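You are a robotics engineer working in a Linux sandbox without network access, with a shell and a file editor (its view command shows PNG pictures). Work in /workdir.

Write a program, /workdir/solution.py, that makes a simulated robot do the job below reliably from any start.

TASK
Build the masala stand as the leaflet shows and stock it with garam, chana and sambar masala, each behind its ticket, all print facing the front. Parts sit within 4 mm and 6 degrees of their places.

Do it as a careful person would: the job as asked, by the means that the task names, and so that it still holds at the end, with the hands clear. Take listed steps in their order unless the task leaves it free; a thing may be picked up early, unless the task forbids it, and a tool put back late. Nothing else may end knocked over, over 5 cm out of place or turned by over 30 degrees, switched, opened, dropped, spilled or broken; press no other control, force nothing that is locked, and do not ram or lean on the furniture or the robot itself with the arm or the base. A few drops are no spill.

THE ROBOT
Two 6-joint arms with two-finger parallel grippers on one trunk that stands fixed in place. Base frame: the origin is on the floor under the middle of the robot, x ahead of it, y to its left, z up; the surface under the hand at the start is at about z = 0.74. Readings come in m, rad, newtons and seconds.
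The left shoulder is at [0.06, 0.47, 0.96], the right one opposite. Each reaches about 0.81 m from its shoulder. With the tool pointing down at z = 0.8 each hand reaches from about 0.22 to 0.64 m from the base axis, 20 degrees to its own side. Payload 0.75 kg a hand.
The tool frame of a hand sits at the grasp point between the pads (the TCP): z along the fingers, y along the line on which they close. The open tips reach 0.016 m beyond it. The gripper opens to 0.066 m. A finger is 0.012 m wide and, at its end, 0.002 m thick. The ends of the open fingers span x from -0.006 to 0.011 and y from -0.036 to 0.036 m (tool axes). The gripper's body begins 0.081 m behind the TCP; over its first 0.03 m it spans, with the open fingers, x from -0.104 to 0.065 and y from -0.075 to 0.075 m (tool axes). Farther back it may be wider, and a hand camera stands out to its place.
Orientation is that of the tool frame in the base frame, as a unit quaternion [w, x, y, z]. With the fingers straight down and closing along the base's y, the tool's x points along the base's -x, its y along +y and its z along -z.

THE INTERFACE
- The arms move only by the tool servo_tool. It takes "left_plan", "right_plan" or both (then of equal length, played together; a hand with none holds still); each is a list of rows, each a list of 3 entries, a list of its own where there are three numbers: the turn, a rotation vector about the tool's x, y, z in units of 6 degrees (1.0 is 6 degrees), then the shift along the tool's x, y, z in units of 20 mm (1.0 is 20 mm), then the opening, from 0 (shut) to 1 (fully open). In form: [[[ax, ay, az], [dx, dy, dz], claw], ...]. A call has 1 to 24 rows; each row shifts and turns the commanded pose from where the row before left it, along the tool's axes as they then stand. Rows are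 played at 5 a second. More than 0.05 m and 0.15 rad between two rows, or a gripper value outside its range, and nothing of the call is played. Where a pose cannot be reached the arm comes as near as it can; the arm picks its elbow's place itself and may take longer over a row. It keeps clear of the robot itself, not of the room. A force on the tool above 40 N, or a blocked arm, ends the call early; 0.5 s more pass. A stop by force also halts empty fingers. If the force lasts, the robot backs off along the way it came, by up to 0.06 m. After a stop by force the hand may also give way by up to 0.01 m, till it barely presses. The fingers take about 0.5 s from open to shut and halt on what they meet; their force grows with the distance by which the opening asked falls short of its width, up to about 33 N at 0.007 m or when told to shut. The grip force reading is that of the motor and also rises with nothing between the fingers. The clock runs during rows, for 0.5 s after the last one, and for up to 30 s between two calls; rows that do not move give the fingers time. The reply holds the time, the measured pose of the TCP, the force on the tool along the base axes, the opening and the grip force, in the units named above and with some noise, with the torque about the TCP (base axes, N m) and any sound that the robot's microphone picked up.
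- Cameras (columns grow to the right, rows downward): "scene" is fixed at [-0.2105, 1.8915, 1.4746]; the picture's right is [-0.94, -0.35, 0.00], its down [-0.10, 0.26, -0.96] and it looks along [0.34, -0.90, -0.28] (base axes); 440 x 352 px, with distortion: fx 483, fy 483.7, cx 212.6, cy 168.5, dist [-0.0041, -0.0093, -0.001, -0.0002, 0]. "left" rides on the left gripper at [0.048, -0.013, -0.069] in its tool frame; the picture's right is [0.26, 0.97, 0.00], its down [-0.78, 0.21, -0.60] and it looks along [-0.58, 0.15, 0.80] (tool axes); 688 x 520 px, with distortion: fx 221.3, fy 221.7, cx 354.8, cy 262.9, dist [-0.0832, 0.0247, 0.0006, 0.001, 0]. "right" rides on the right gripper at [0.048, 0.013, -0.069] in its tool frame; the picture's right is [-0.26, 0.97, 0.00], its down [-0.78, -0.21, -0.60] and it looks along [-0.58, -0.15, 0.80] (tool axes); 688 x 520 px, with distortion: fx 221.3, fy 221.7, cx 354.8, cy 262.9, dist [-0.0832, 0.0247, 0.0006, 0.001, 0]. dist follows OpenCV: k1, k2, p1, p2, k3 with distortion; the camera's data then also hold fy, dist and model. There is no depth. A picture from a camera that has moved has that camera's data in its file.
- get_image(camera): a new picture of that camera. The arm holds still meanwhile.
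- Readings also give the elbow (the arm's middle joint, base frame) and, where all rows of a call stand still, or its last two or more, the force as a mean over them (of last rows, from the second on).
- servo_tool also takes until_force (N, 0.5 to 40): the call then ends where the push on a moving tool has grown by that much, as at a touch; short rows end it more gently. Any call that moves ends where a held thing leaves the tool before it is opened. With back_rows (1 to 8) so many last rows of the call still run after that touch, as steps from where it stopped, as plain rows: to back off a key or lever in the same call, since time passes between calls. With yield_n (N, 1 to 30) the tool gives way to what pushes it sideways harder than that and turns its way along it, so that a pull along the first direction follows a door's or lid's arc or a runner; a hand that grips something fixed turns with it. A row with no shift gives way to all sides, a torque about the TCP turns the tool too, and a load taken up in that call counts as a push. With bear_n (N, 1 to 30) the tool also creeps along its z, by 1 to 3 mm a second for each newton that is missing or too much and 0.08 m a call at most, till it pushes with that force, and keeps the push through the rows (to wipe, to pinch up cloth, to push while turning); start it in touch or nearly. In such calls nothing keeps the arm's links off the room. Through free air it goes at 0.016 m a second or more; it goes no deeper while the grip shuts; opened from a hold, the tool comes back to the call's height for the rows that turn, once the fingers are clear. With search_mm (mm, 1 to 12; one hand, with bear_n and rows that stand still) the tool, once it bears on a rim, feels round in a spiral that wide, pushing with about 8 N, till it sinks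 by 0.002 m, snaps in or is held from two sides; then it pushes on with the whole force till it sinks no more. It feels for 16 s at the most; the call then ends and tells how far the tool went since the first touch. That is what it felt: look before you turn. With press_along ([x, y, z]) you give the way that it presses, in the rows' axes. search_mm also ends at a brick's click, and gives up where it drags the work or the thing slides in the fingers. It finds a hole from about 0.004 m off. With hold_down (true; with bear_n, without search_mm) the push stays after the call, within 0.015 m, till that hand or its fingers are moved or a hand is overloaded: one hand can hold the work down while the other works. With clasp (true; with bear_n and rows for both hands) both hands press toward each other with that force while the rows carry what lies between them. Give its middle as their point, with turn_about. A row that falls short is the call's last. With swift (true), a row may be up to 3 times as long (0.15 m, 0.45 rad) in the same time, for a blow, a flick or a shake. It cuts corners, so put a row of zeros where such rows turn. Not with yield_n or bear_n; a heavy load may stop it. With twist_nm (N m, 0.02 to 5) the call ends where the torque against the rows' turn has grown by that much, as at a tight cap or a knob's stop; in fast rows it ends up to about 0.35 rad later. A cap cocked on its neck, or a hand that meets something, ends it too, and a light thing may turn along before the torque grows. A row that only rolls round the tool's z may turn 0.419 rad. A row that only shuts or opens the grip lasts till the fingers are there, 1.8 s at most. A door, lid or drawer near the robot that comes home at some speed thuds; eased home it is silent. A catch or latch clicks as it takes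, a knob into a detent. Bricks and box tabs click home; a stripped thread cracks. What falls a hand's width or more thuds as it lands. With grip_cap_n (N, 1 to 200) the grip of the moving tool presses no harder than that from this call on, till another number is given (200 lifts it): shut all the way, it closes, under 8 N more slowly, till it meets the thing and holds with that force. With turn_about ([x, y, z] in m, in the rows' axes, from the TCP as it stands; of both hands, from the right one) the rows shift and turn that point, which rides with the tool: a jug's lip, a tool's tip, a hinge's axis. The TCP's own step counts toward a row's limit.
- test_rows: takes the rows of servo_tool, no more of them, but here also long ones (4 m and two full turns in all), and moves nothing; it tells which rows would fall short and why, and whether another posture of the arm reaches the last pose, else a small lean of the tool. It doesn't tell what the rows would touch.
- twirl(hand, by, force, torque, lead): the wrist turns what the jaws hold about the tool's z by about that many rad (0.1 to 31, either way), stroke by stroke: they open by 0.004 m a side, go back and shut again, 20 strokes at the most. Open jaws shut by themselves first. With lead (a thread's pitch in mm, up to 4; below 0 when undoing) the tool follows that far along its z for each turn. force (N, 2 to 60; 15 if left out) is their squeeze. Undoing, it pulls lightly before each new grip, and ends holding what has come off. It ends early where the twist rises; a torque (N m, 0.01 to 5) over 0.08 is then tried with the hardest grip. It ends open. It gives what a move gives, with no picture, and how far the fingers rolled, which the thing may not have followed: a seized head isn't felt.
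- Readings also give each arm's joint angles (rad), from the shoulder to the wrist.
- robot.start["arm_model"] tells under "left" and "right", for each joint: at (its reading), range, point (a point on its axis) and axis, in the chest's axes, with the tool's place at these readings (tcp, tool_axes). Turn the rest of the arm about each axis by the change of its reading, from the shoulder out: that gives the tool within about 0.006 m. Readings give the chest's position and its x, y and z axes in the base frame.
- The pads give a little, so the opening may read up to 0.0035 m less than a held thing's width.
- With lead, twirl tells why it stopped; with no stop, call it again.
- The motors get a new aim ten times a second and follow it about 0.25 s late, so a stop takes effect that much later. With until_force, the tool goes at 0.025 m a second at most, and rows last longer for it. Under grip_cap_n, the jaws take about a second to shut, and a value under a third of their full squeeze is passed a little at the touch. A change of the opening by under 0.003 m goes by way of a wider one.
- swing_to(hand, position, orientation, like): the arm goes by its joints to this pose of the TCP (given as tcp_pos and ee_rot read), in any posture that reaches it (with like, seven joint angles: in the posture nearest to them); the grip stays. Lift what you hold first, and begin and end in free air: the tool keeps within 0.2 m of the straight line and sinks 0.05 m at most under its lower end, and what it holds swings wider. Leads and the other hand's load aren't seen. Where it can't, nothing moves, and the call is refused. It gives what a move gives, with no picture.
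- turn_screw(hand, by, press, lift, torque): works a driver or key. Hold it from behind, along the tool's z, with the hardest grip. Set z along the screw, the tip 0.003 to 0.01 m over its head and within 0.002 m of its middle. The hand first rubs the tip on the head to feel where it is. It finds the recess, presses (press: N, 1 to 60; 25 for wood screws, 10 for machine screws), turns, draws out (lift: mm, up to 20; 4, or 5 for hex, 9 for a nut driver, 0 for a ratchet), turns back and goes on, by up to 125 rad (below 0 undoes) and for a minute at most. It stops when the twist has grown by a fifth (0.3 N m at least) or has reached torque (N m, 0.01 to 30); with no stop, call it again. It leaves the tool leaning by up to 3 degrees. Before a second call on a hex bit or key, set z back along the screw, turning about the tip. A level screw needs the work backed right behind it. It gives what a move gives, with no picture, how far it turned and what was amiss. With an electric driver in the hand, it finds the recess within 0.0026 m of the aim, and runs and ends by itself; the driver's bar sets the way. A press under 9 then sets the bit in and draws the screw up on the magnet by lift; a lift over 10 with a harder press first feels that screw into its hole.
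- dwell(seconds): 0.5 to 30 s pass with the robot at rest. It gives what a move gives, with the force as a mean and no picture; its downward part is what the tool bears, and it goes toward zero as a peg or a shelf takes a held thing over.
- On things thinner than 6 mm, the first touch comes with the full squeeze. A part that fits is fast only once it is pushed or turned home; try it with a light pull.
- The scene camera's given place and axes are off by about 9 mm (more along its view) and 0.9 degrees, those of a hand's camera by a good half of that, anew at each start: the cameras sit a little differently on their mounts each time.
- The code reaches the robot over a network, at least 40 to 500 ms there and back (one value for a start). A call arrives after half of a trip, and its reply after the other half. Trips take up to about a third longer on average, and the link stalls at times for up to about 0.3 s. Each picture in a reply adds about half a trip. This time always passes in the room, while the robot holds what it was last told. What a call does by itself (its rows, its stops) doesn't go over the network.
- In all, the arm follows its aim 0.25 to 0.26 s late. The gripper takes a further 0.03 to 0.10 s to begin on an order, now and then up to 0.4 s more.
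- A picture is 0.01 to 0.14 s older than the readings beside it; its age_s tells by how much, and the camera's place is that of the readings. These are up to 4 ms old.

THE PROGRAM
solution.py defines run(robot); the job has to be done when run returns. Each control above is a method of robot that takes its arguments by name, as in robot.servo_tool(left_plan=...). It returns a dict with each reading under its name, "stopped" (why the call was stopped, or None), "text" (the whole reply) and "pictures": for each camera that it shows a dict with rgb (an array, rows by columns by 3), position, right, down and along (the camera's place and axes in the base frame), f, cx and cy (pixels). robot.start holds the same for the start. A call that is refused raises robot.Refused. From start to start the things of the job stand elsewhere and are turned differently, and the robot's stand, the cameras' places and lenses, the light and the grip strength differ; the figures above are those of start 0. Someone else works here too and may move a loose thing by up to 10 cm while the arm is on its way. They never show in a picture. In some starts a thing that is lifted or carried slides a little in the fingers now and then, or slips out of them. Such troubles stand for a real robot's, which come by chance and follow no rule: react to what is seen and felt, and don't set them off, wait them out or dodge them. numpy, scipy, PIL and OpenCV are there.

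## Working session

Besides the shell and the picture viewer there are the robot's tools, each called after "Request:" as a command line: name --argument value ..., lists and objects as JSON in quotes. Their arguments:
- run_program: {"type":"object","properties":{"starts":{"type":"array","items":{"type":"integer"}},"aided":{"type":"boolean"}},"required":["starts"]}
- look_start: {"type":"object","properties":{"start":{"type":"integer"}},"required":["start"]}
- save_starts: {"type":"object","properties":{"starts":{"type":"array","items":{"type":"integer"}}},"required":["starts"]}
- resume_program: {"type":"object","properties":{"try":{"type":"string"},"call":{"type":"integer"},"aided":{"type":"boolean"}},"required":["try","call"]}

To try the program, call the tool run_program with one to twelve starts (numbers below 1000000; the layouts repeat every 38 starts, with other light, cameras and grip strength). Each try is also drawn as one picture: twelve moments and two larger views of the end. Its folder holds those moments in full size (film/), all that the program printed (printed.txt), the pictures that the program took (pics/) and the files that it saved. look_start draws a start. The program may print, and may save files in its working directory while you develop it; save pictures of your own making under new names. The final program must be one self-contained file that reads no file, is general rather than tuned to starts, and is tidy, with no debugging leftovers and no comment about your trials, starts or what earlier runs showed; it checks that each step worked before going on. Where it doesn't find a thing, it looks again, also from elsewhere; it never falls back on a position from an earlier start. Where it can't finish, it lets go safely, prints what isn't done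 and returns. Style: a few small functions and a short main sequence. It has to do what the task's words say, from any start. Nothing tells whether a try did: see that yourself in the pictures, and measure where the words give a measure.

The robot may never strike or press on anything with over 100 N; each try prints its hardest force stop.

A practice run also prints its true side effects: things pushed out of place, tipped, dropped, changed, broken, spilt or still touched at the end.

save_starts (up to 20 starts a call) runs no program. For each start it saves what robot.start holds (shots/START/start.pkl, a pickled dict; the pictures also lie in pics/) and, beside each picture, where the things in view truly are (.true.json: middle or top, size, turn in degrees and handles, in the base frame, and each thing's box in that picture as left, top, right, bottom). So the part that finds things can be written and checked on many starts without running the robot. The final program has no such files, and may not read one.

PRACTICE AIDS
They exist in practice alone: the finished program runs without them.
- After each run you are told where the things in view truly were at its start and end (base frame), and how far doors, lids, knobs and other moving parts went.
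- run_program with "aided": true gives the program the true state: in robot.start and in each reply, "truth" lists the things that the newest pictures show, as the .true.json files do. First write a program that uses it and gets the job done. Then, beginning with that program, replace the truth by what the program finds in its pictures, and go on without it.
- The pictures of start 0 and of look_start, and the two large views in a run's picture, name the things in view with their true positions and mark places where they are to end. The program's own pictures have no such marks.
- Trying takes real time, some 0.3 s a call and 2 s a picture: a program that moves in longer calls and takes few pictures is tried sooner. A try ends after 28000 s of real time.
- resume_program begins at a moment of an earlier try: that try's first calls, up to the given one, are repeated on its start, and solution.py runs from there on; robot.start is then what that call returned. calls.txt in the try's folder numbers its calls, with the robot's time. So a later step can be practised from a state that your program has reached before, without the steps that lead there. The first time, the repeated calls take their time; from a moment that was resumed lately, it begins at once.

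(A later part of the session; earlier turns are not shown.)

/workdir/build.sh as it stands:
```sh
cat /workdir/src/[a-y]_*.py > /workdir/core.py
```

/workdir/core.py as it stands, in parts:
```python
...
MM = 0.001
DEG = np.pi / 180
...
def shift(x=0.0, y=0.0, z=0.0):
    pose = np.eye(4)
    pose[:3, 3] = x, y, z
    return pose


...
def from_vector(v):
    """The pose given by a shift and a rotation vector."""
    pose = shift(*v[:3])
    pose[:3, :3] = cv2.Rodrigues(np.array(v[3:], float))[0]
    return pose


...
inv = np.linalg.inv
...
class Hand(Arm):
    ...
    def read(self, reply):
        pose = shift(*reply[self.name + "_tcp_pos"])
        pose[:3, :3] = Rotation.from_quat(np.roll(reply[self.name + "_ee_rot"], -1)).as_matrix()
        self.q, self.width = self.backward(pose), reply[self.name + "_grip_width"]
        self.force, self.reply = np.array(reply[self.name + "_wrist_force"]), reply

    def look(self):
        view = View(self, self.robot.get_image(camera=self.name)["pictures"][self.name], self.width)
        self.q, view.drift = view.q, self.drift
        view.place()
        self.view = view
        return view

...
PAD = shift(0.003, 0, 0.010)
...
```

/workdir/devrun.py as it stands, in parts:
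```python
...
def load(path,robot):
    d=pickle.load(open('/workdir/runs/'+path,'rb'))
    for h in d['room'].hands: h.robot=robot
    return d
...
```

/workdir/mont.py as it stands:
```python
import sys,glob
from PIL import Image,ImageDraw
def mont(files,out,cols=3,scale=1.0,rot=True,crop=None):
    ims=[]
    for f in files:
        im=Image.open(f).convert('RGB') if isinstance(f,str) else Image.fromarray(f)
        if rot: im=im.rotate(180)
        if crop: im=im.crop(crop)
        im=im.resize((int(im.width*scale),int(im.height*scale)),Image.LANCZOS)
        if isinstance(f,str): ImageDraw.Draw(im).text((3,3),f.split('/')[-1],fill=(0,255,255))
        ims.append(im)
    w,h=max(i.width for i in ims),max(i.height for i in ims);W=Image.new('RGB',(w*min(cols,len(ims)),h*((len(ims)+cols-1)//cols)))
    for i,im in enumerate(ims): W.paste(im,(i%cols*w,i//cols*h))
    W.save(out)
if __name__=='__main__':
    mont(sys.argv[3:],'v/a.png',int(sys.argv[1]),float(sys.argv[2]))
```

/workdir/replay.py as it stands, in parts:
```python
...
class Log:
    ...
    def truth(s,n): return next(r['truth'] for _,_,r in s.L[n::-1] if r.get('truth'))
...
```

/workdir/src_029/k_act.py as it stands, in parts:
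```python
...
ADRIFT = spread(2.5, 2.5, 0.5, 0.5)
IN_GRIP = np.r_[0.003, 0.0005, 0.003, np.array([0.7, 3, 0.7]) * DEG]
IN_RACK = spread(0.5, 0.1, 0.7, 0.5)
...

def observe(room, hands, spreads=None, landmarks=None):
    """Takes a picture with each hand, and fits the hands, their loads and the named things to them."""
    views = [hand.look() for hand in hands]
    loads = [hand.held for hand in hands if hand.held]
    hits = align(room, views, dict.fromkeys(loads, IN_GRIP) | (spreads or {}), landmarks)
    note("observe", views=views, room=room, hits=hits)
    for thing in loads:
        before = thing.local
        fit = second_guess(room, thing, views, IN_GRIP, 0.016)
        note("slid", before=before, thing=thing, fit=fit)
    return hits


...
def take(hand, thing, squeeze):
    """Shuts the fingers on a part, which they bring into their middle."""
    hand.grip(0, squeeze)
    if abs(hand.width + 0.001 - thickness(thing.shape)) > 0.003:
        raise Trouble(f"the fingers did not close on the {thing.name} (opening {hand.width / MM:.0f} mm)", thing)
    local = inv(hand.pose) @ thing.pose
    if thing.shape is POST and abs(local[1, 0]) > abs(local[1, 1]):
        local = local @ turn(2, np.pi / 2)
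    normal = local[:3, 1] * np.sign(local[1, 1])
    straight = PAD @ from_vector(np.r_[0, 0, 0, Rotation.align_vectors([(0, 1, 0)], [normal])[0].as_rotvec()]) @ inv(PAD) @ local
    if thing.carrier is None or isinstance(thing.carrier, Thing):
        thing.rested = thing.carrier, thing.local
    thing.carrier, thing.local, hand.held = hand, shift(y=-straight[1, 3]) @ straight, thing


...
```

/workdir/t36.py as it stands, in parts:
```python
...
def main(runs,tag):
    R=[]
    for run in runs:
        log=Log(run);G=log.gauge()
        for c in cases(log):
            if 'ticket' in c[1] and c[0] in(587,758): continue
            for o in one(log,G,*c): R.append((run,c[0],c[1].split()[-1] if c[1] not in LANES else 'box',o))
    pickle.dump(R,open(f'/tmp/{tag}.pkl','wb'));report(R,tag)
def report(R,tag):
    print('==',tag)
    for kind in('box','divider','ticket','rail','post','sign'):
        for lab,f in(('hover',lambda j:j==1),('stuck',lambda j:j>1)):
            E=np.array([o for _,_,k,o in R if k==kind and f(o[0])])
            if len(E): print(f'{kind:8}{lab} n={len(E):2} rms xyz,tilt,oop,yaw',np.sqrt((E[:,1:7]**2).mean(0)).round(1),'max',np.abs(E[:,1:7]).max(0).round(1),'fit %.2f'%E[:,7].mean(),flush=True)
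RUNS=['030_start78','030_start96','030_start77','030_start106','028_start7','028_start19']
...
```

```bash
cd /workdir; cp -r src src_030b; python - <<'E'
import re
p='src/k_act.py';s=open(p).read()
s=s.replace('''IN_GRIP = np.r_[0.003, 0.0005, 0.003, np.array([0.7, 3, 0.7]) * DEG]''','''IN_GRIP = np.r_[0.003, 0.0001, 0.003, np.array([0.04, 3, 0.04]) * DEG]''')
s=s.replace('''def observe(room, hands, spreads=None, landmarks=None):
    """Takes a picture with each hand, and fits the hands, their loads and the named things to them."""
    views = [hand.look() for hand in hands]
    loads = [hand.held for hand in hands if hand.held]
''','''def squared(local):
    """The pose of a part in the hand, once the pads have brought it into their middle."""
    normal = local[:3, 1] * np.sign(local[1, 1])
    local = PAD @ from_vector(np.r_[0, 0, 0, Rotation.align_vectors([(0, 1, 0)], [normal])[0].as_rotvec()]) @ inv(PAD) @ local
    return shift(y=-local[1, 3]) @ local


def observe(room, hands, spreads=None, landmarks=None):
    """Takes a picture with each hand, and fits the hands, their loads and the named things to them."""
    views = [hand.look() for hand in hands]
    loads = [hand.held for hand in hands if hand.held]
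    for thing in loads:
        thing.local = squared(thing.local)
''')
s=s.replace('''    normal = local[:3, 1] * np.sign(local[1, 1])
    straight = PAD @ from_vector(np.r_[0, 0, 0, Rotation.align_vectors([(0, 1, 0)], [normal])[0].as_rotvec()]) @ inv(PAD) @ local
''','')
s=s.replace("hand, shift(y=-straight[1, 3]) @ straight, thing","hand, squared(local), thing")
open(p,'w').write(s)
E
sh build.sh; cat > t37.py <<'E'
from t36 import *
import sys
tag=sys.argv[1];y,a=float(sys.argv[2]),float(sys.argv[3])
core.IN_GRIP[:]=np.r_[0.003,y*MM,0.003,np.array([a,3,a])*DEG]
main(RUNS,tag)
E
export OMP_NUM_THREADS=1; (python t37.py stiff 0.02 0.04 > /tmp/a1.txt 2>&1 &) ; python t37.py mid 0.1 0.12 > /tmp/a2.txt 2>&1; sleep 10; cat /tmp/a1.txt /tmp/a2.txt; python -c "
from t36 import *
report(pickle.load(open('/tmp/old.pkl','rb')),'old')"
```

```text
== stiff
box     hover n=15 rms xyz,tilt,oop,yaw [1.  0.8 1.  0.8 0.  0. ] max [1.9 1.7 2.5 1.8 0.  0. ] fit 0.63
box     stuck n=12 rms xyz,tilt,oop,yaw [ 3.5  0.7  8.  10.1  0.   0. ] max [12.   1.7 27.4 35.   0.   0. ] fit 0.62
divider hover n=24 rms xyz,tilt,oop,yaw [1.1 0.6 1.7 1.2 0.  0. ] max [3.7 1.3 7.4 5.1 0.  0. ] fit 0.69
divider stuck n=21 rms xyz,tilt,oop,yaw [1.  0.9 1.9 1.4 0.  0. ] max [2.6 1.9 5.1 3.8 0.  0. ] fit 0.61
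ticket  hover n=17 rms xyz,tilt,oop,yaw [1.  0.6 2.8 0.6 0.  0. ] max [1.6 1.1 6.7 1.  0.  0. ] fit 0.60
ticket  stuck n=22 rms xyz,tilt,oop,yaw [1.1 0.4 2.9 1.4 0.  0. ] max [2.7 0.8 4.5 4.7 0.  0. ] fit 0.54
rail    hover n= 5 rms xyz,tilt,oop,yaw [0.2 0.6 0.7 0.7 0.  0. ] max [0.3 1.2 1.2 1.1 0.  0. ] fit 0.70
rail    stuck n= 1 rms xyz,tilt,oop,yaw [0.3 0.7 1.8 1.  0.  0. ] max [0.3 0.7 1.8 1.  0.  0. ] fit 0.63
post    hover n= 2 rms xyz,tilt,oop,yaw [0.8 0.6 1.8 0.4 0.  0. ] max [1.1 0.8 2.5 0.4 0.  0. ] fit 0.63
post    stuck n= 1 rms xyz,tilt,oop,yaw [0.8 0.7 1.2 0.3 0.  0. ] max [0.8 0.7 1.2 0.3 0.  0. ] fit 0.46
sign    hover n= 1 rms xyz,tilt,oop,yaw [0.  0.3 0.7 0.3 0.  0. ] max [0.  0.3 0.7 0.3 0.  0. ] fit 0.85
== mid
box     hover n=15 rms xyz,tilt,oop,yaw [0.9 0.8 1.  0.7 0.1 0.1] max [1.6 1.7 2.5 1.8 0.5 0.1] fit 0.66
box     stuck n=14 rms xyz,tilt,oop,yaw [1.  0.9 1.4 3.4 0.1 0.1] max [ 3.3  2.1  2.8 12.7  0.2  0.4] fit 0.62
divider hover n=24 rms xyz,tilt,oop,yaw [0.7 0.6 0.6 0.5 0.1 0.1] max [1.3 1.3 1.6 1.1 0.1 0.2] fit 0.76
divider stuck n=21 rms xyz,tilt,oop,yaw [0.7 0.8 0.8 0.8 0.1 0.2] max [1.8 1.9 3.  2.9 0.4 0.5] fit 0.74
ticket  hover n=17 rms xyz,tilt,oop,yaw [0.7 0.5 1.6 0.6 0.1 0. ] max [1.3 0.9 3.8 1.6 0.1 0.1] fit 0.67
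ticket  stuck n=22 rms xyz,tilt,oop,yaw [0.8 0.3 1.6 0.9 0.  0. ] max [1.5 0.7 3.2 2.  0.1 0.1] fit 0.59
rail    hover n= 5 rms xyz,tilt,oop,yaw [0.2 0.5 0.5 0.6 0.  0.1] max [0.3 0.9 0.7 0.9 0.1 0.2] fit 0.89
rail    stuck n= 1 rms xyz,tilt,oop,yaw [0.5 0.4 0.9 0.8 0.  0. ] max [0.5 0.4 0.9 0.8 0.  0. ] fit 0.75
post    hover n= 2 rms xyz,tilt,oop,yaw [0.2 0.7 1.7 0.4 0.3 0. ] max [0.2 0.8 2.4 0.4 0.4 0. ] fit 0.78
post    stuck n= 1 rms xyz,tilt,oop,yaw [1.  0.5 1.  0.1 0.  0. ] max [1.  0.5 1.  0.1 0.  0. ] fit 0.50
sign    hover n= 1 rms xyz,tilt,oop,yaw [0.  0.4 0.6 0.2 0.  0.1] max [0.  0.4 0.6 0.2 0.  0.1] fit 0.89
== old
box     hover n=15 rms xyz,tilt,oop,yaw [1.1 1.  1.  0.9 0.8 0.6] max [2.9 1.9 2.1 2.1 1.6 1.6] fit 0.71
box     stuck n=14 rms xyz,tilt,oop,yaw [2.8 1.4 2.6 4.7 1.6 0.6] max [ 8.8  2.2  7.9 16.6  3.2  1.3] fit 0.68
divider hover n=24 rms xyz,tilt,oop,yaw [0.6 0.6 0.7 0.5 0.2 0.2] max [1.3 1.3 1.9 1.1 0.3 0.6] fit 0.78
divider stuck n=21 rms xyz,tilt,oop,yaw [0.7 0.5 1.1 0.9 1.  0.5] max [1.4 1.  3.1 3.1 2.4 1.4] fit 0.80
ticket  hover n=17 rms xyz,tilt,oop,yaw [0.5 0.6 0.8 0.6 0.5 0.2] max [0.9 1.1 1.8 1.3 0.9 0.6] fit 0.75
ticket  stuck n=22 rms xyz,tilt,oop,yaw [0.5 0.6 1.7 1.  0.6 0.5] max [1.1 1.3 3.7 2.  1.2 1.2] fit 0.71
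rail    hover n= 5 rms xyz,tilt,oop,yaw [0.2 0.5 0.6 0.5 0.7 0.1] max [0.3 0.8 0.9 1.1 1.  0.2] fit 0.91
rail    stuck n= 1 rms xyz,tilt,oop,yaw [0.4 0.2 0.5 0.4 0.4 0. ] max [0.4 0.2 0.5 0.4 0.4 0. ] fit 0.78
post    hover n= 2 rms xyz,tilt,oop,yaw [0.4 1.2 2.7 0.2 0.2 0.5] max [0.6 1.2 3.7 0.3 0.3 0.7] fit 0.78
post    stuck n= 1 rms xyz,tilt,oop,yaw [0.2 1.3 0.1 1.  0.9 0.6] max [0.2 1.3 0.1 1.  0.9 0.6] fit 0.86
sign    hover n= 1 rms xyz,tilt,oop,yaw [0.4 0.4 0.4 0.6 0.4 0.3] max [0.4 0.4 0.4 0.6 0.4 0.3] fit 0.86
```

```bash
cd /workdir; export OMP_NUM_THREADS=1; (python t37.py soft 0.5 0.7 > /tmp/a1.txt 2>&1 &) ; python t37.py mid2 0.4 0.2 > /tmp/a2.txt 2>&1; sleep 8; cat /tmp/a1.txt /tmp/a2.txt | grep -v -E "sign|post|rail"
```

```text
== soft
box     hover n=15 rms xyz,tilt,oop,yaw [1.2 1.  1.  1.1 0.6 0.4] max [2.4 1.8 2.1 2.9 2.  1. ] fit 0.73
box     stuck n=12 rms xyz,tilt,oop,yaw [ 3.8  1.   8.3 10.   1.   0.4] max [12.4  2.  28.3 34.5  1.6  0.6] fit 0.66
divider hover n=24 rms xyz,tilt,oop,yaw [0.6 0.6 0.7 0.5 0.2 0.2] max [1.3 1.3 2.1 1.3 0.3 0.6] fit 0.79
divider stuck n=21 rms xyz,tilt,oop,yaw [0.7 0.5 1.1 0.9 1.  0.5] max [1.3 1.  3.  3.1 2.1 1.3] fit 0.80
ticket  hover n=17 rms xyz,tilt,oop,yaw [0.5 0.6 0.9 0.5 0.6 0.2] max [0.9 1.1 2.4 1.  1.  0.3] fit 0.75
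ticket  stuck n=22 rms xyz,tilt,oop,yaw [0.5 0.5 1.3 1.  0.5 0.4] max [1.  1.1 2.9 2.5 0.9 1. ] fit 0.71
== mid2
box     hover n=15 rms xyz,tilt,oop,yaw [0.9 0.9 1.  0.6 0.3 0.2] max [1.6 1.7 2.  1.4 0.8 0.3] fit 0.71
box     stuck n=12 rms xyz,tilt,oop,yaw [ 3.6  0.8  8.3 10.2  0.1  0.2] max [12.5  2.3 28.3 35.2  0.1  0.3] fit 0.64
divider hover n=24 rms xyz,tilt,oop,yaw [0.6 0.6 0.7 0.4 0.2 0.1] max [1.1 1.3 1.9 1.1 0.7 0.2] fit 0.78
divider stuck n=21 rms xyz,tilt,oop,yaw [0.6 0.8 1.  0.9 0.2 0.2] max [1.2 1.8 2.7 3.1 0.4 0.6] fit 0.75
ticket  hover n=17 rms xyz,tilt,oop,yaw [0.5 0.6 1.1 0.6 0.2 0.1] max [0.9 1.1 2.7 1.5 0.4 0.1] fit 0.73
ticket  stuck n=22 rms xyz,tilt,oop,yaw [0.5 0.5 0.9 0.8 0.1 0.1] max [1.  1.  2.6 1.9 0.1 0.1] fit 0.67
```

```bash
cd /workdir; for r in 029_start74 030_start89 028_start19; do echo == $r; grep -n -E "slipped|thud|plan " runs/$r/printed.txt | head -24 | cut -c1-140; done; grep -l slipped runs/*/printed.txt
```

```text
== 029_start74
4: 66 plan -1.7 sign r (0,54,0,camup)
10: 76 TROUBLE the sign slipped out of the fingers || 
== 030_start89
4: 65 plan -0.4 sign l (0,54,0,camdn)
10: 77 plan -0.6 sign l (-1,54,0,camdn)
15: 85 plan -1.4 rail r (0,16,20,camdn)
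21: 95 plan -2.1 rail r (-1,15,20,camdn)
59:164 plan 0.8 divider r (35,86,20,camdn)
65:174 plan 0.2 divider r (35,85,20,camdn)
67:175 TROUBLE the divider slipped out of the fingers || stopped in row 7 (right hand): the held thing left the tool; the commanded pose is 
69:204 plan 0.8 divider r (35,86,20,camdn)
75:213 plan 0.8 divider r (35,86,20,camdn)
== 028_start19
5: 68 plan sign l (0,54,0,camdn)
11: 79 plan sign l (-4,53,0,camup)
16: 88 plan rail r (0,16,20,camdn)
22: 97 plan rail r (1,15,20,camdn)
49:131 plan divider r (35,86,35,camup)
55:140 plan divider r (34,84,35,camup)
76:166 plan divider r (35,86,35,camup)
82:176 plan divider r (35,85,35,camup)
102:199 plan divider rl (35,86,60,camup) (62,97,10,camdn)
108:210 plan divider rl (34,85,60,camup) (62,97,10,camdn)
116:225 plan divider l (62,99,11,camdn)
137:250 plan divider rl (35,86,52,camdn) (62,97,10,camup)
143:261 plan divider rl (35,86,52,camdn) (62,97,10,camup)
152:276 plan divider l (58,94,10,camup)
174:301 plan rail r (0,16,20,camdn)
180:313 plan rail r (1,15,20,camdn)
191:323 plan sambar ticket r (0,32,0,camup)
197:331 plan sambar ticket r (-1,31,0,camup)
210:347 plan chana ticket r (0,32,20,camdn)
216:358 plan chana ticket r (-1,31,20,camdn)
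229:374 plan garam ticket r (0,32,35,camdn)
235:387 plan garam ticket r (-0,31,35,camdn)
248:403 plan sambar l (0,95,10,camdn)
254:411 plan sambar l (-1,93,10,camdn)
runs/028_start19/printed.txt
runs/028_start7/printed.txt
runs/029_start74/printed.txt
runs/030_start89/printed.txt
```

```bash
cd /workdir; sed -i 's/^IN_GRIP = .*/IN_GRIP = np.r_[0.003, 0.0004, 0.003, np.array([0.2, 3, 0.2]) * DEG]/' src/k_act.py; sh build.sh; for r in 028_start19 028_start7; do grep -B3 -A3 slipped runs/$r/printed.txt | cut -c1-200; done; python - <<'E'
import pickle,numpy as np
np.set_printoptions(precision=3,suppress=True,linewidth=200)
for run,k in(('029_start74',76),('030_start89',175)):
    L=pickle.load(open(f'/workdir/runs/{run}/calls.pkl','rb'))
    for i in range(k-1,k+2):
        n,kw,r=L[i];print(i,n,{a:(len(b) if isinstance(b,list) else b) for a,b in kw.items()});print('   ',r['text'][:700].replace('\n',' | '))
E
```

```text
546 place garam 0.77 1.2 -1.9 -0.0 | -0.0 -0.0 0.6 
546 at grasp 1.0 -0.8 1.5 | 0.3 0.1 0.6 
548 !! stopped in row 8 (left hand): the held thing left the tool; the commanded pose is now the measured one []
548 TROUBLE the garam slipped out of the fingers || stopped in row 8 (left hand): the held thing left the tool; the commanded pose is now the measured one[]
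564 relocated garam True -1.5 2.2 -0.0 | -0.0 0.0 -0.7 
564 plan garam l (0,95,0,camup)
568 o95 l d2/11 
760 !! None ['heard: crack']
760 TROUBLE the fingers did not close on the garam (opening 32 mm) || None['heard: crack']
762 plan garam rl (22,97,45,camup) (-22,95,28,camdn)
765 TROUBLE the garam slipped out of the fingers || 
766 !! None ['heard: thud']
788 relocated garam False -0.0 0.0 0.0 | 0.0 -0.0 -0.0 
788 TROUBLE the garam is not to be seen || 
75 servo_tool {'right_plan': 3, 'grip_cap_n': 200}
    time_s: 181.6 | left_tcp_pos: [0.2956, 0.5811, 1.149] | left_ee_rot: [0.003, 0.0, 1.0, -0.01] | left_wrist_force: [0.6, 0.0, -0.4] | left_mean force: [0.49, 0.36, 0.37] | left_moment: [0.03, -0.02, -0.01] | left_grip_width: 0.0014 | left_grasp_force: 0.1 | left_joint angles: [-0.457, -0.283, 0.0, 1.571, 0.023, 1.861, -0.452] | left_elbow: [0.0372, 0.4571, 1.2653] | right_tcp_pos: [0.4003, -0.1534, 0.8025] | right_ee_rot: [-0.024, -0.689, 0.724, -0.021] | right_wrist_force: [4.0, 2.9, 1.1] | right_mean force: [3.86, 3.47, -0.4] | right_moment: [0.0, 0.12, 0.02] | right_grip_width: 0.0233 | right_grasp_force: 33.5 | right_joint angles: [0.768, 0.628, 0.0, 1.529, -0.051, 1.033, -0.726] | right_elbow: [0.2193, -0.313, 1.1645] | righ
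76 servo_tool {'right_plan': 6}
    time_s: 183.4 | left_tcp_pos: [0.2956, 0.5811, 1.149] | left_ee_rot: [0.003, 0.0, 1.0, -0.01] | left_wrist_force: [0.3, 0.8, 0.2] | left_mean force: [0.51, 0.12, 0.16] | left_moment: [-0.03, 0.01, -0.03] | left_grip_width: 0.0014 | left_grasp_force: 0.1 | left_joint angles: [-0.457, -0.283, 0.0, 1.571, 0.023, 1.861, -0.452] | left_elbow: [0.0372, 0.4571, 1.2653] | right_tcp_pos: [0.4002, -0.1535, 0.8525] | right_ee_rot: [-0.023, -0.687, 0.726, -0.023] | right_wrist_force: [0.3, -0.8, -2.7] | right_mean force: [-0.21, -0.06, -2.81] | right_moment: [0.07, -0.1, 0.04] | right_grip_width: 0.0002 | right_grasp_force: 24.1 | right_joint angles: [0.77, 0.541, 0.0, 1.496, -0.051, 1.152, -0.726] | right_elbow: [0.2071, -0.3274, 1.186] | 
77 servo_tool {'right_plan': 3, 'grip_cap_n': 200}
    time_s: 185.0 | left_tcp_pos: [0.2955, 0.5811, 1.1491] | left_ee_rot: [0.003, 0.0, 1.0, -0.01] | left_wrist_force: [0.9, 0.3, 0.0] | left_mean force: [0.6, 0.07, 0.16] | left_moment: [0.02, -0.03, 0.01] | left_grip_width: 0.0014 | left_grasp_force: 0.0 | left_joint angles: [-0.457, -0.283, 0.0, 1.571, 0.023, 1.861, -0.452] | left_elbow: [0.0372, 0.4571, 1.2653] | right_tcp_pos: [0.3999, -0.1532, 0.8534] | right_ee_rot: [-0.022, -0.687, 0.726, -0.023] | right_wrist_force: [1.8, 1.5, -2.0] | right_mean force: [1.28, 0.76, -2.0] | right_moment: [0.06, 0.02, -0.05] | right_grip_width: 0.0201 | right_grasp_force: 0.1 | right_joint angles: [0.77, 0.539, 0.0, 1.494, -0.051, 1.152, -0.724] | right_elbow: [0.2062, -0.328, 1.1857] | right
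174 servo_tool {'right_plan': 6}
    time_s: 373.6 | left_tcp_pos: [0.2993, 0.5822, 1.1524] | left_ee_rot: [-0.001, -0.005, 1.0, 0.017] | left_wrist_force: [-0.2, 0.5, 0.1] | left_mean force: [0.16, 0.26, 0.12] | left_moment: [0.04, 0.04, 0.03] | left_grip_width: 0.034 | left_grasp_force: 0.0 | left_joint angles: [-0.415, -0.278, 0.0, 1.553, -0.033, 1.855, -0.415] | left_elbow: [0.0374, 0.4589, 1.2649] | right_tcp_pos: [0.5592, -0.2876, 0.8863] | right_ee_rot: [0.162, 0.048, 0.986, -0.007] | right_wrist_force: [-0.4, -1.0, -2.7] | right_mean force: [-0.47, 0.16, -3.28] | right_moment: [0.06, -0.1, 0.01] | right_grip_width: 0.0049 | right_grasp_force: 24.7 | right_joint angles: [0.408, 0.508, 0.0, 1.464, -0.199, 0.892, 0.607] | right_elbow: [0.2431, -0.392, 1.1949
175 servo_tool {'right_plan': 24}
    time_s: 375.8 | left_tcp_pos: [0.2992, 0.5822, 1.1525] | left_ee_rot: [-0.001, -0.005, 1.0, 0.017] | left_wrist_force: [0.6, 0.3, -0.2] | left_moment: [-0.03, 0.11, 0.0] | left_grip_width: 0.034 | left_grasp_force: 0.0 | left_joint angles: [-0.415, -0.278, 0.0, 1.553, -0.033, 1.855, -0.415] | left_elbow: [0.0374, 0.4589, 1.2649] | right_tcp_pos: [0.4937, -0.2962, 0.9685] | right_ee_rot: [0.112, 0.047, 0.992, -0.039] | right_wrist_force: [-4.0, -1.9, -1.0] | right_moment: [-0.03, 0.09, -0.02] | right_grip_width: 0.0 | right_grasp_force: 18.1 | right_joint angles: [0.457, 0.288, 0.0, 1.513, -0.19, 1.187, 0.607] | right_elbow: [0.1898, -0.4067, 1.2276] | right joints allow a turn about the tool's z of: [2.443, -3.665] | chest pos
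176 servo_tool {'right_plan': 3, 'grip_cap_n': 200}
    time_s: 377.1 | left_tcp_pos: [0.2992, 0.5822, 1.1525] | left_ee_rot: [-0.001, -0.005, 1.0, 0.017] | left_wrist_force: [1.4, 0.6, 1.1] | left_mean force: [0.47, 0.37, 0.92] | left_moment: [-0.03, 0.07, -0.02] | left_grip_width: 0.034 | left_grasp_force: 0.1 | left_joint angles: [-0.415, -0.278, 0.0, 1.553, -0.033, 1.855, -0.415] | left_elbow: [0.0374, 0.4589, 1.2649] | right_tcp_pos: [0.4954, -0.2949, 0.9685] | right_ee_rot: [0.116, 0.046, 0.992, -0.036] | right_wrist_force: [-2.5, -1.7, 0.2] | right_mean force: [-2.74, -0.93, 0.31] | right_moment: [-0.05, 0.13, -0.01] | right_grip_width: 0.0198 | right_grasp_force: 0.2 | right_joint angles: [0.456, 0.288, 0.0, 1.511, -0.19, 1.178, 0.607] | right_elbow: [0.1898, -0.4067, 1.227
```

```bash
cd /workdir; ls runs/029_start74 | head -30; ls runs/029_start74/pics | sed -n 60,100p | tr '\n' ' '; python - <<'E'
from replay import *
for run,ks in(('029_start74',(70,110)),('030_start89',(172,205)),('028_start7',(764,790))):
    log=Log(run);print(run,[(n,os.path.basename(f)[:-5]) for n,f in log.files.items() if ks[0]<=n<=ks[1]])
log=Log('029_start74')
for n in (74,100):
    print([{k:t[k] for k in('name','centre','yaw','tilt','foot_top_z')} for t in log.truth(n) if 'sign' in t['name'] or 'base' in t['name'] or 'header' in t['name']])
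E
```

```text
calls.pkl
calls.txt
film
film.png
k66.pkl
o001r.jpg
o002r.jpg
pics
printed.txt
r0105_0.jpg
r0105_1.jpg
r0105_2.jpg
r0105_3.jpg
r0105_4.jpg
r0105_5.jpg
r0105_6.jpg
r0105_7.jpg
r0105_8.jpg
r0105_9.jpg
r0132_0.jpg
r0132_1.jpg
r0132_2.jpg
r0132_3.jpg
r0132_4.jpg
r0132_5.jpg
r0132_6.jpg
r0132_7.jpg
r0132_8.jpg
r0132_9.jpg
r0159_0.jpg
083_right.png 085_right.json 085_right.png 089_right.json 089_right.png 094_right.json 094_right.png 106_left.json 106_left.png 108_left.json 108_left.png 110_left.json 110_left.png 114_left.json 114_left.png 116_left.json 116_left.png 122_right.json 122_right.png 125_right.json 125_right.png 127_right.json 127_right.png 129_right.json 129_right.png 132_right.json 132_right.png 136_left.json 136_left.png 140_left.json 140_left.png 143_left.json 143_left.png 146_left.json 146_left.png 148_left.json 148_left.png 154_right.json 154_right.png 156_right.json 156_right.png 029_start74 [(73, '094_right'), (83, '106_left'), (85, '108_left'), (87, '110_left'), (90, '114_left'), (92, '116_left'), (97, '122_right'), (99, '125_right'), (101, '127_right'), (103, '129_right'), (105, '132_right'), (108, '136_left')]
030_start89 [(180, '214_left'), (184, '218_left'), (186, '220_left'), (188, '223_left'), (190, '225_left'), (193, '228_right'), (197, '233_right'), (199, '235_right'), (202, '238_right'), (204, '240_right')]
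028_start7 [(772, '828_left'), (774, '830_left'), (776, '832_left'), (778, '835_right'), (782, '839_right'), (784, '841_right'), (786, '843_right'), (788, '845_right')]
[{'name': 'stepped stand base', 'centre': [0.559, -0.1, 0.78], 'yaw': -89.0, 'tilt': 0, 'foot_top_z': [0.74, 0.82]}, {'name': 'header post', 'centre': [0.677, -0.548, 0.838], 'yaw': -91.0, 'tilt': 0, 'foot_top_z': [0.746, 0.931]}, {'name': 'header post', 'centre': [0.727, -0.549, 0.838], 'yaw': -91.0, 'tilt': 0, 'foot_top_z': [0.746, 0.931]}, {'name': 'header sign', 'centre': [0.396, -0.15, 0.775], 'yaw': -91.0, 'tilt': 0, 'foot_top_z': [0.74, 0.81]}]
[{'name': 'stepped stand base', 'centre': [0.559, -0.1, 0.78], 'yaw': -89.0, 'tilt': 0, 'foot_top_z': [0.74, 0.82]}, {'name': 'header post', 'centre': [0.677, -0.548, 0.838], 'yaw': -91.0, 'tilt': 0, 'foot_top_z': [0.746, 0.931]}, {'name': 'header post', 'centre': [0.727, -0.549, 0.838], 'yaw': -91.0, 'tilt': 0, 'foot_top_z': [0.746, 0.931]}, {'name': 'header sign', 'centre': [0.424, -0.153, 0.767], 'yaw': -93.0, 'tilt': 62, 'foot_top_z': [0.74, 0.794]}]
```

```bash
cd /workdir; python mont.py 3 0.72 runs/029_start74/pics/{106_left,122_right,127_right}.png runs/030_start89/pics/{214_left,228_right,235_right}.png runs/028_start7/pics/{828_left,835_right,841_right}.png
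```

```text
(no output)
```

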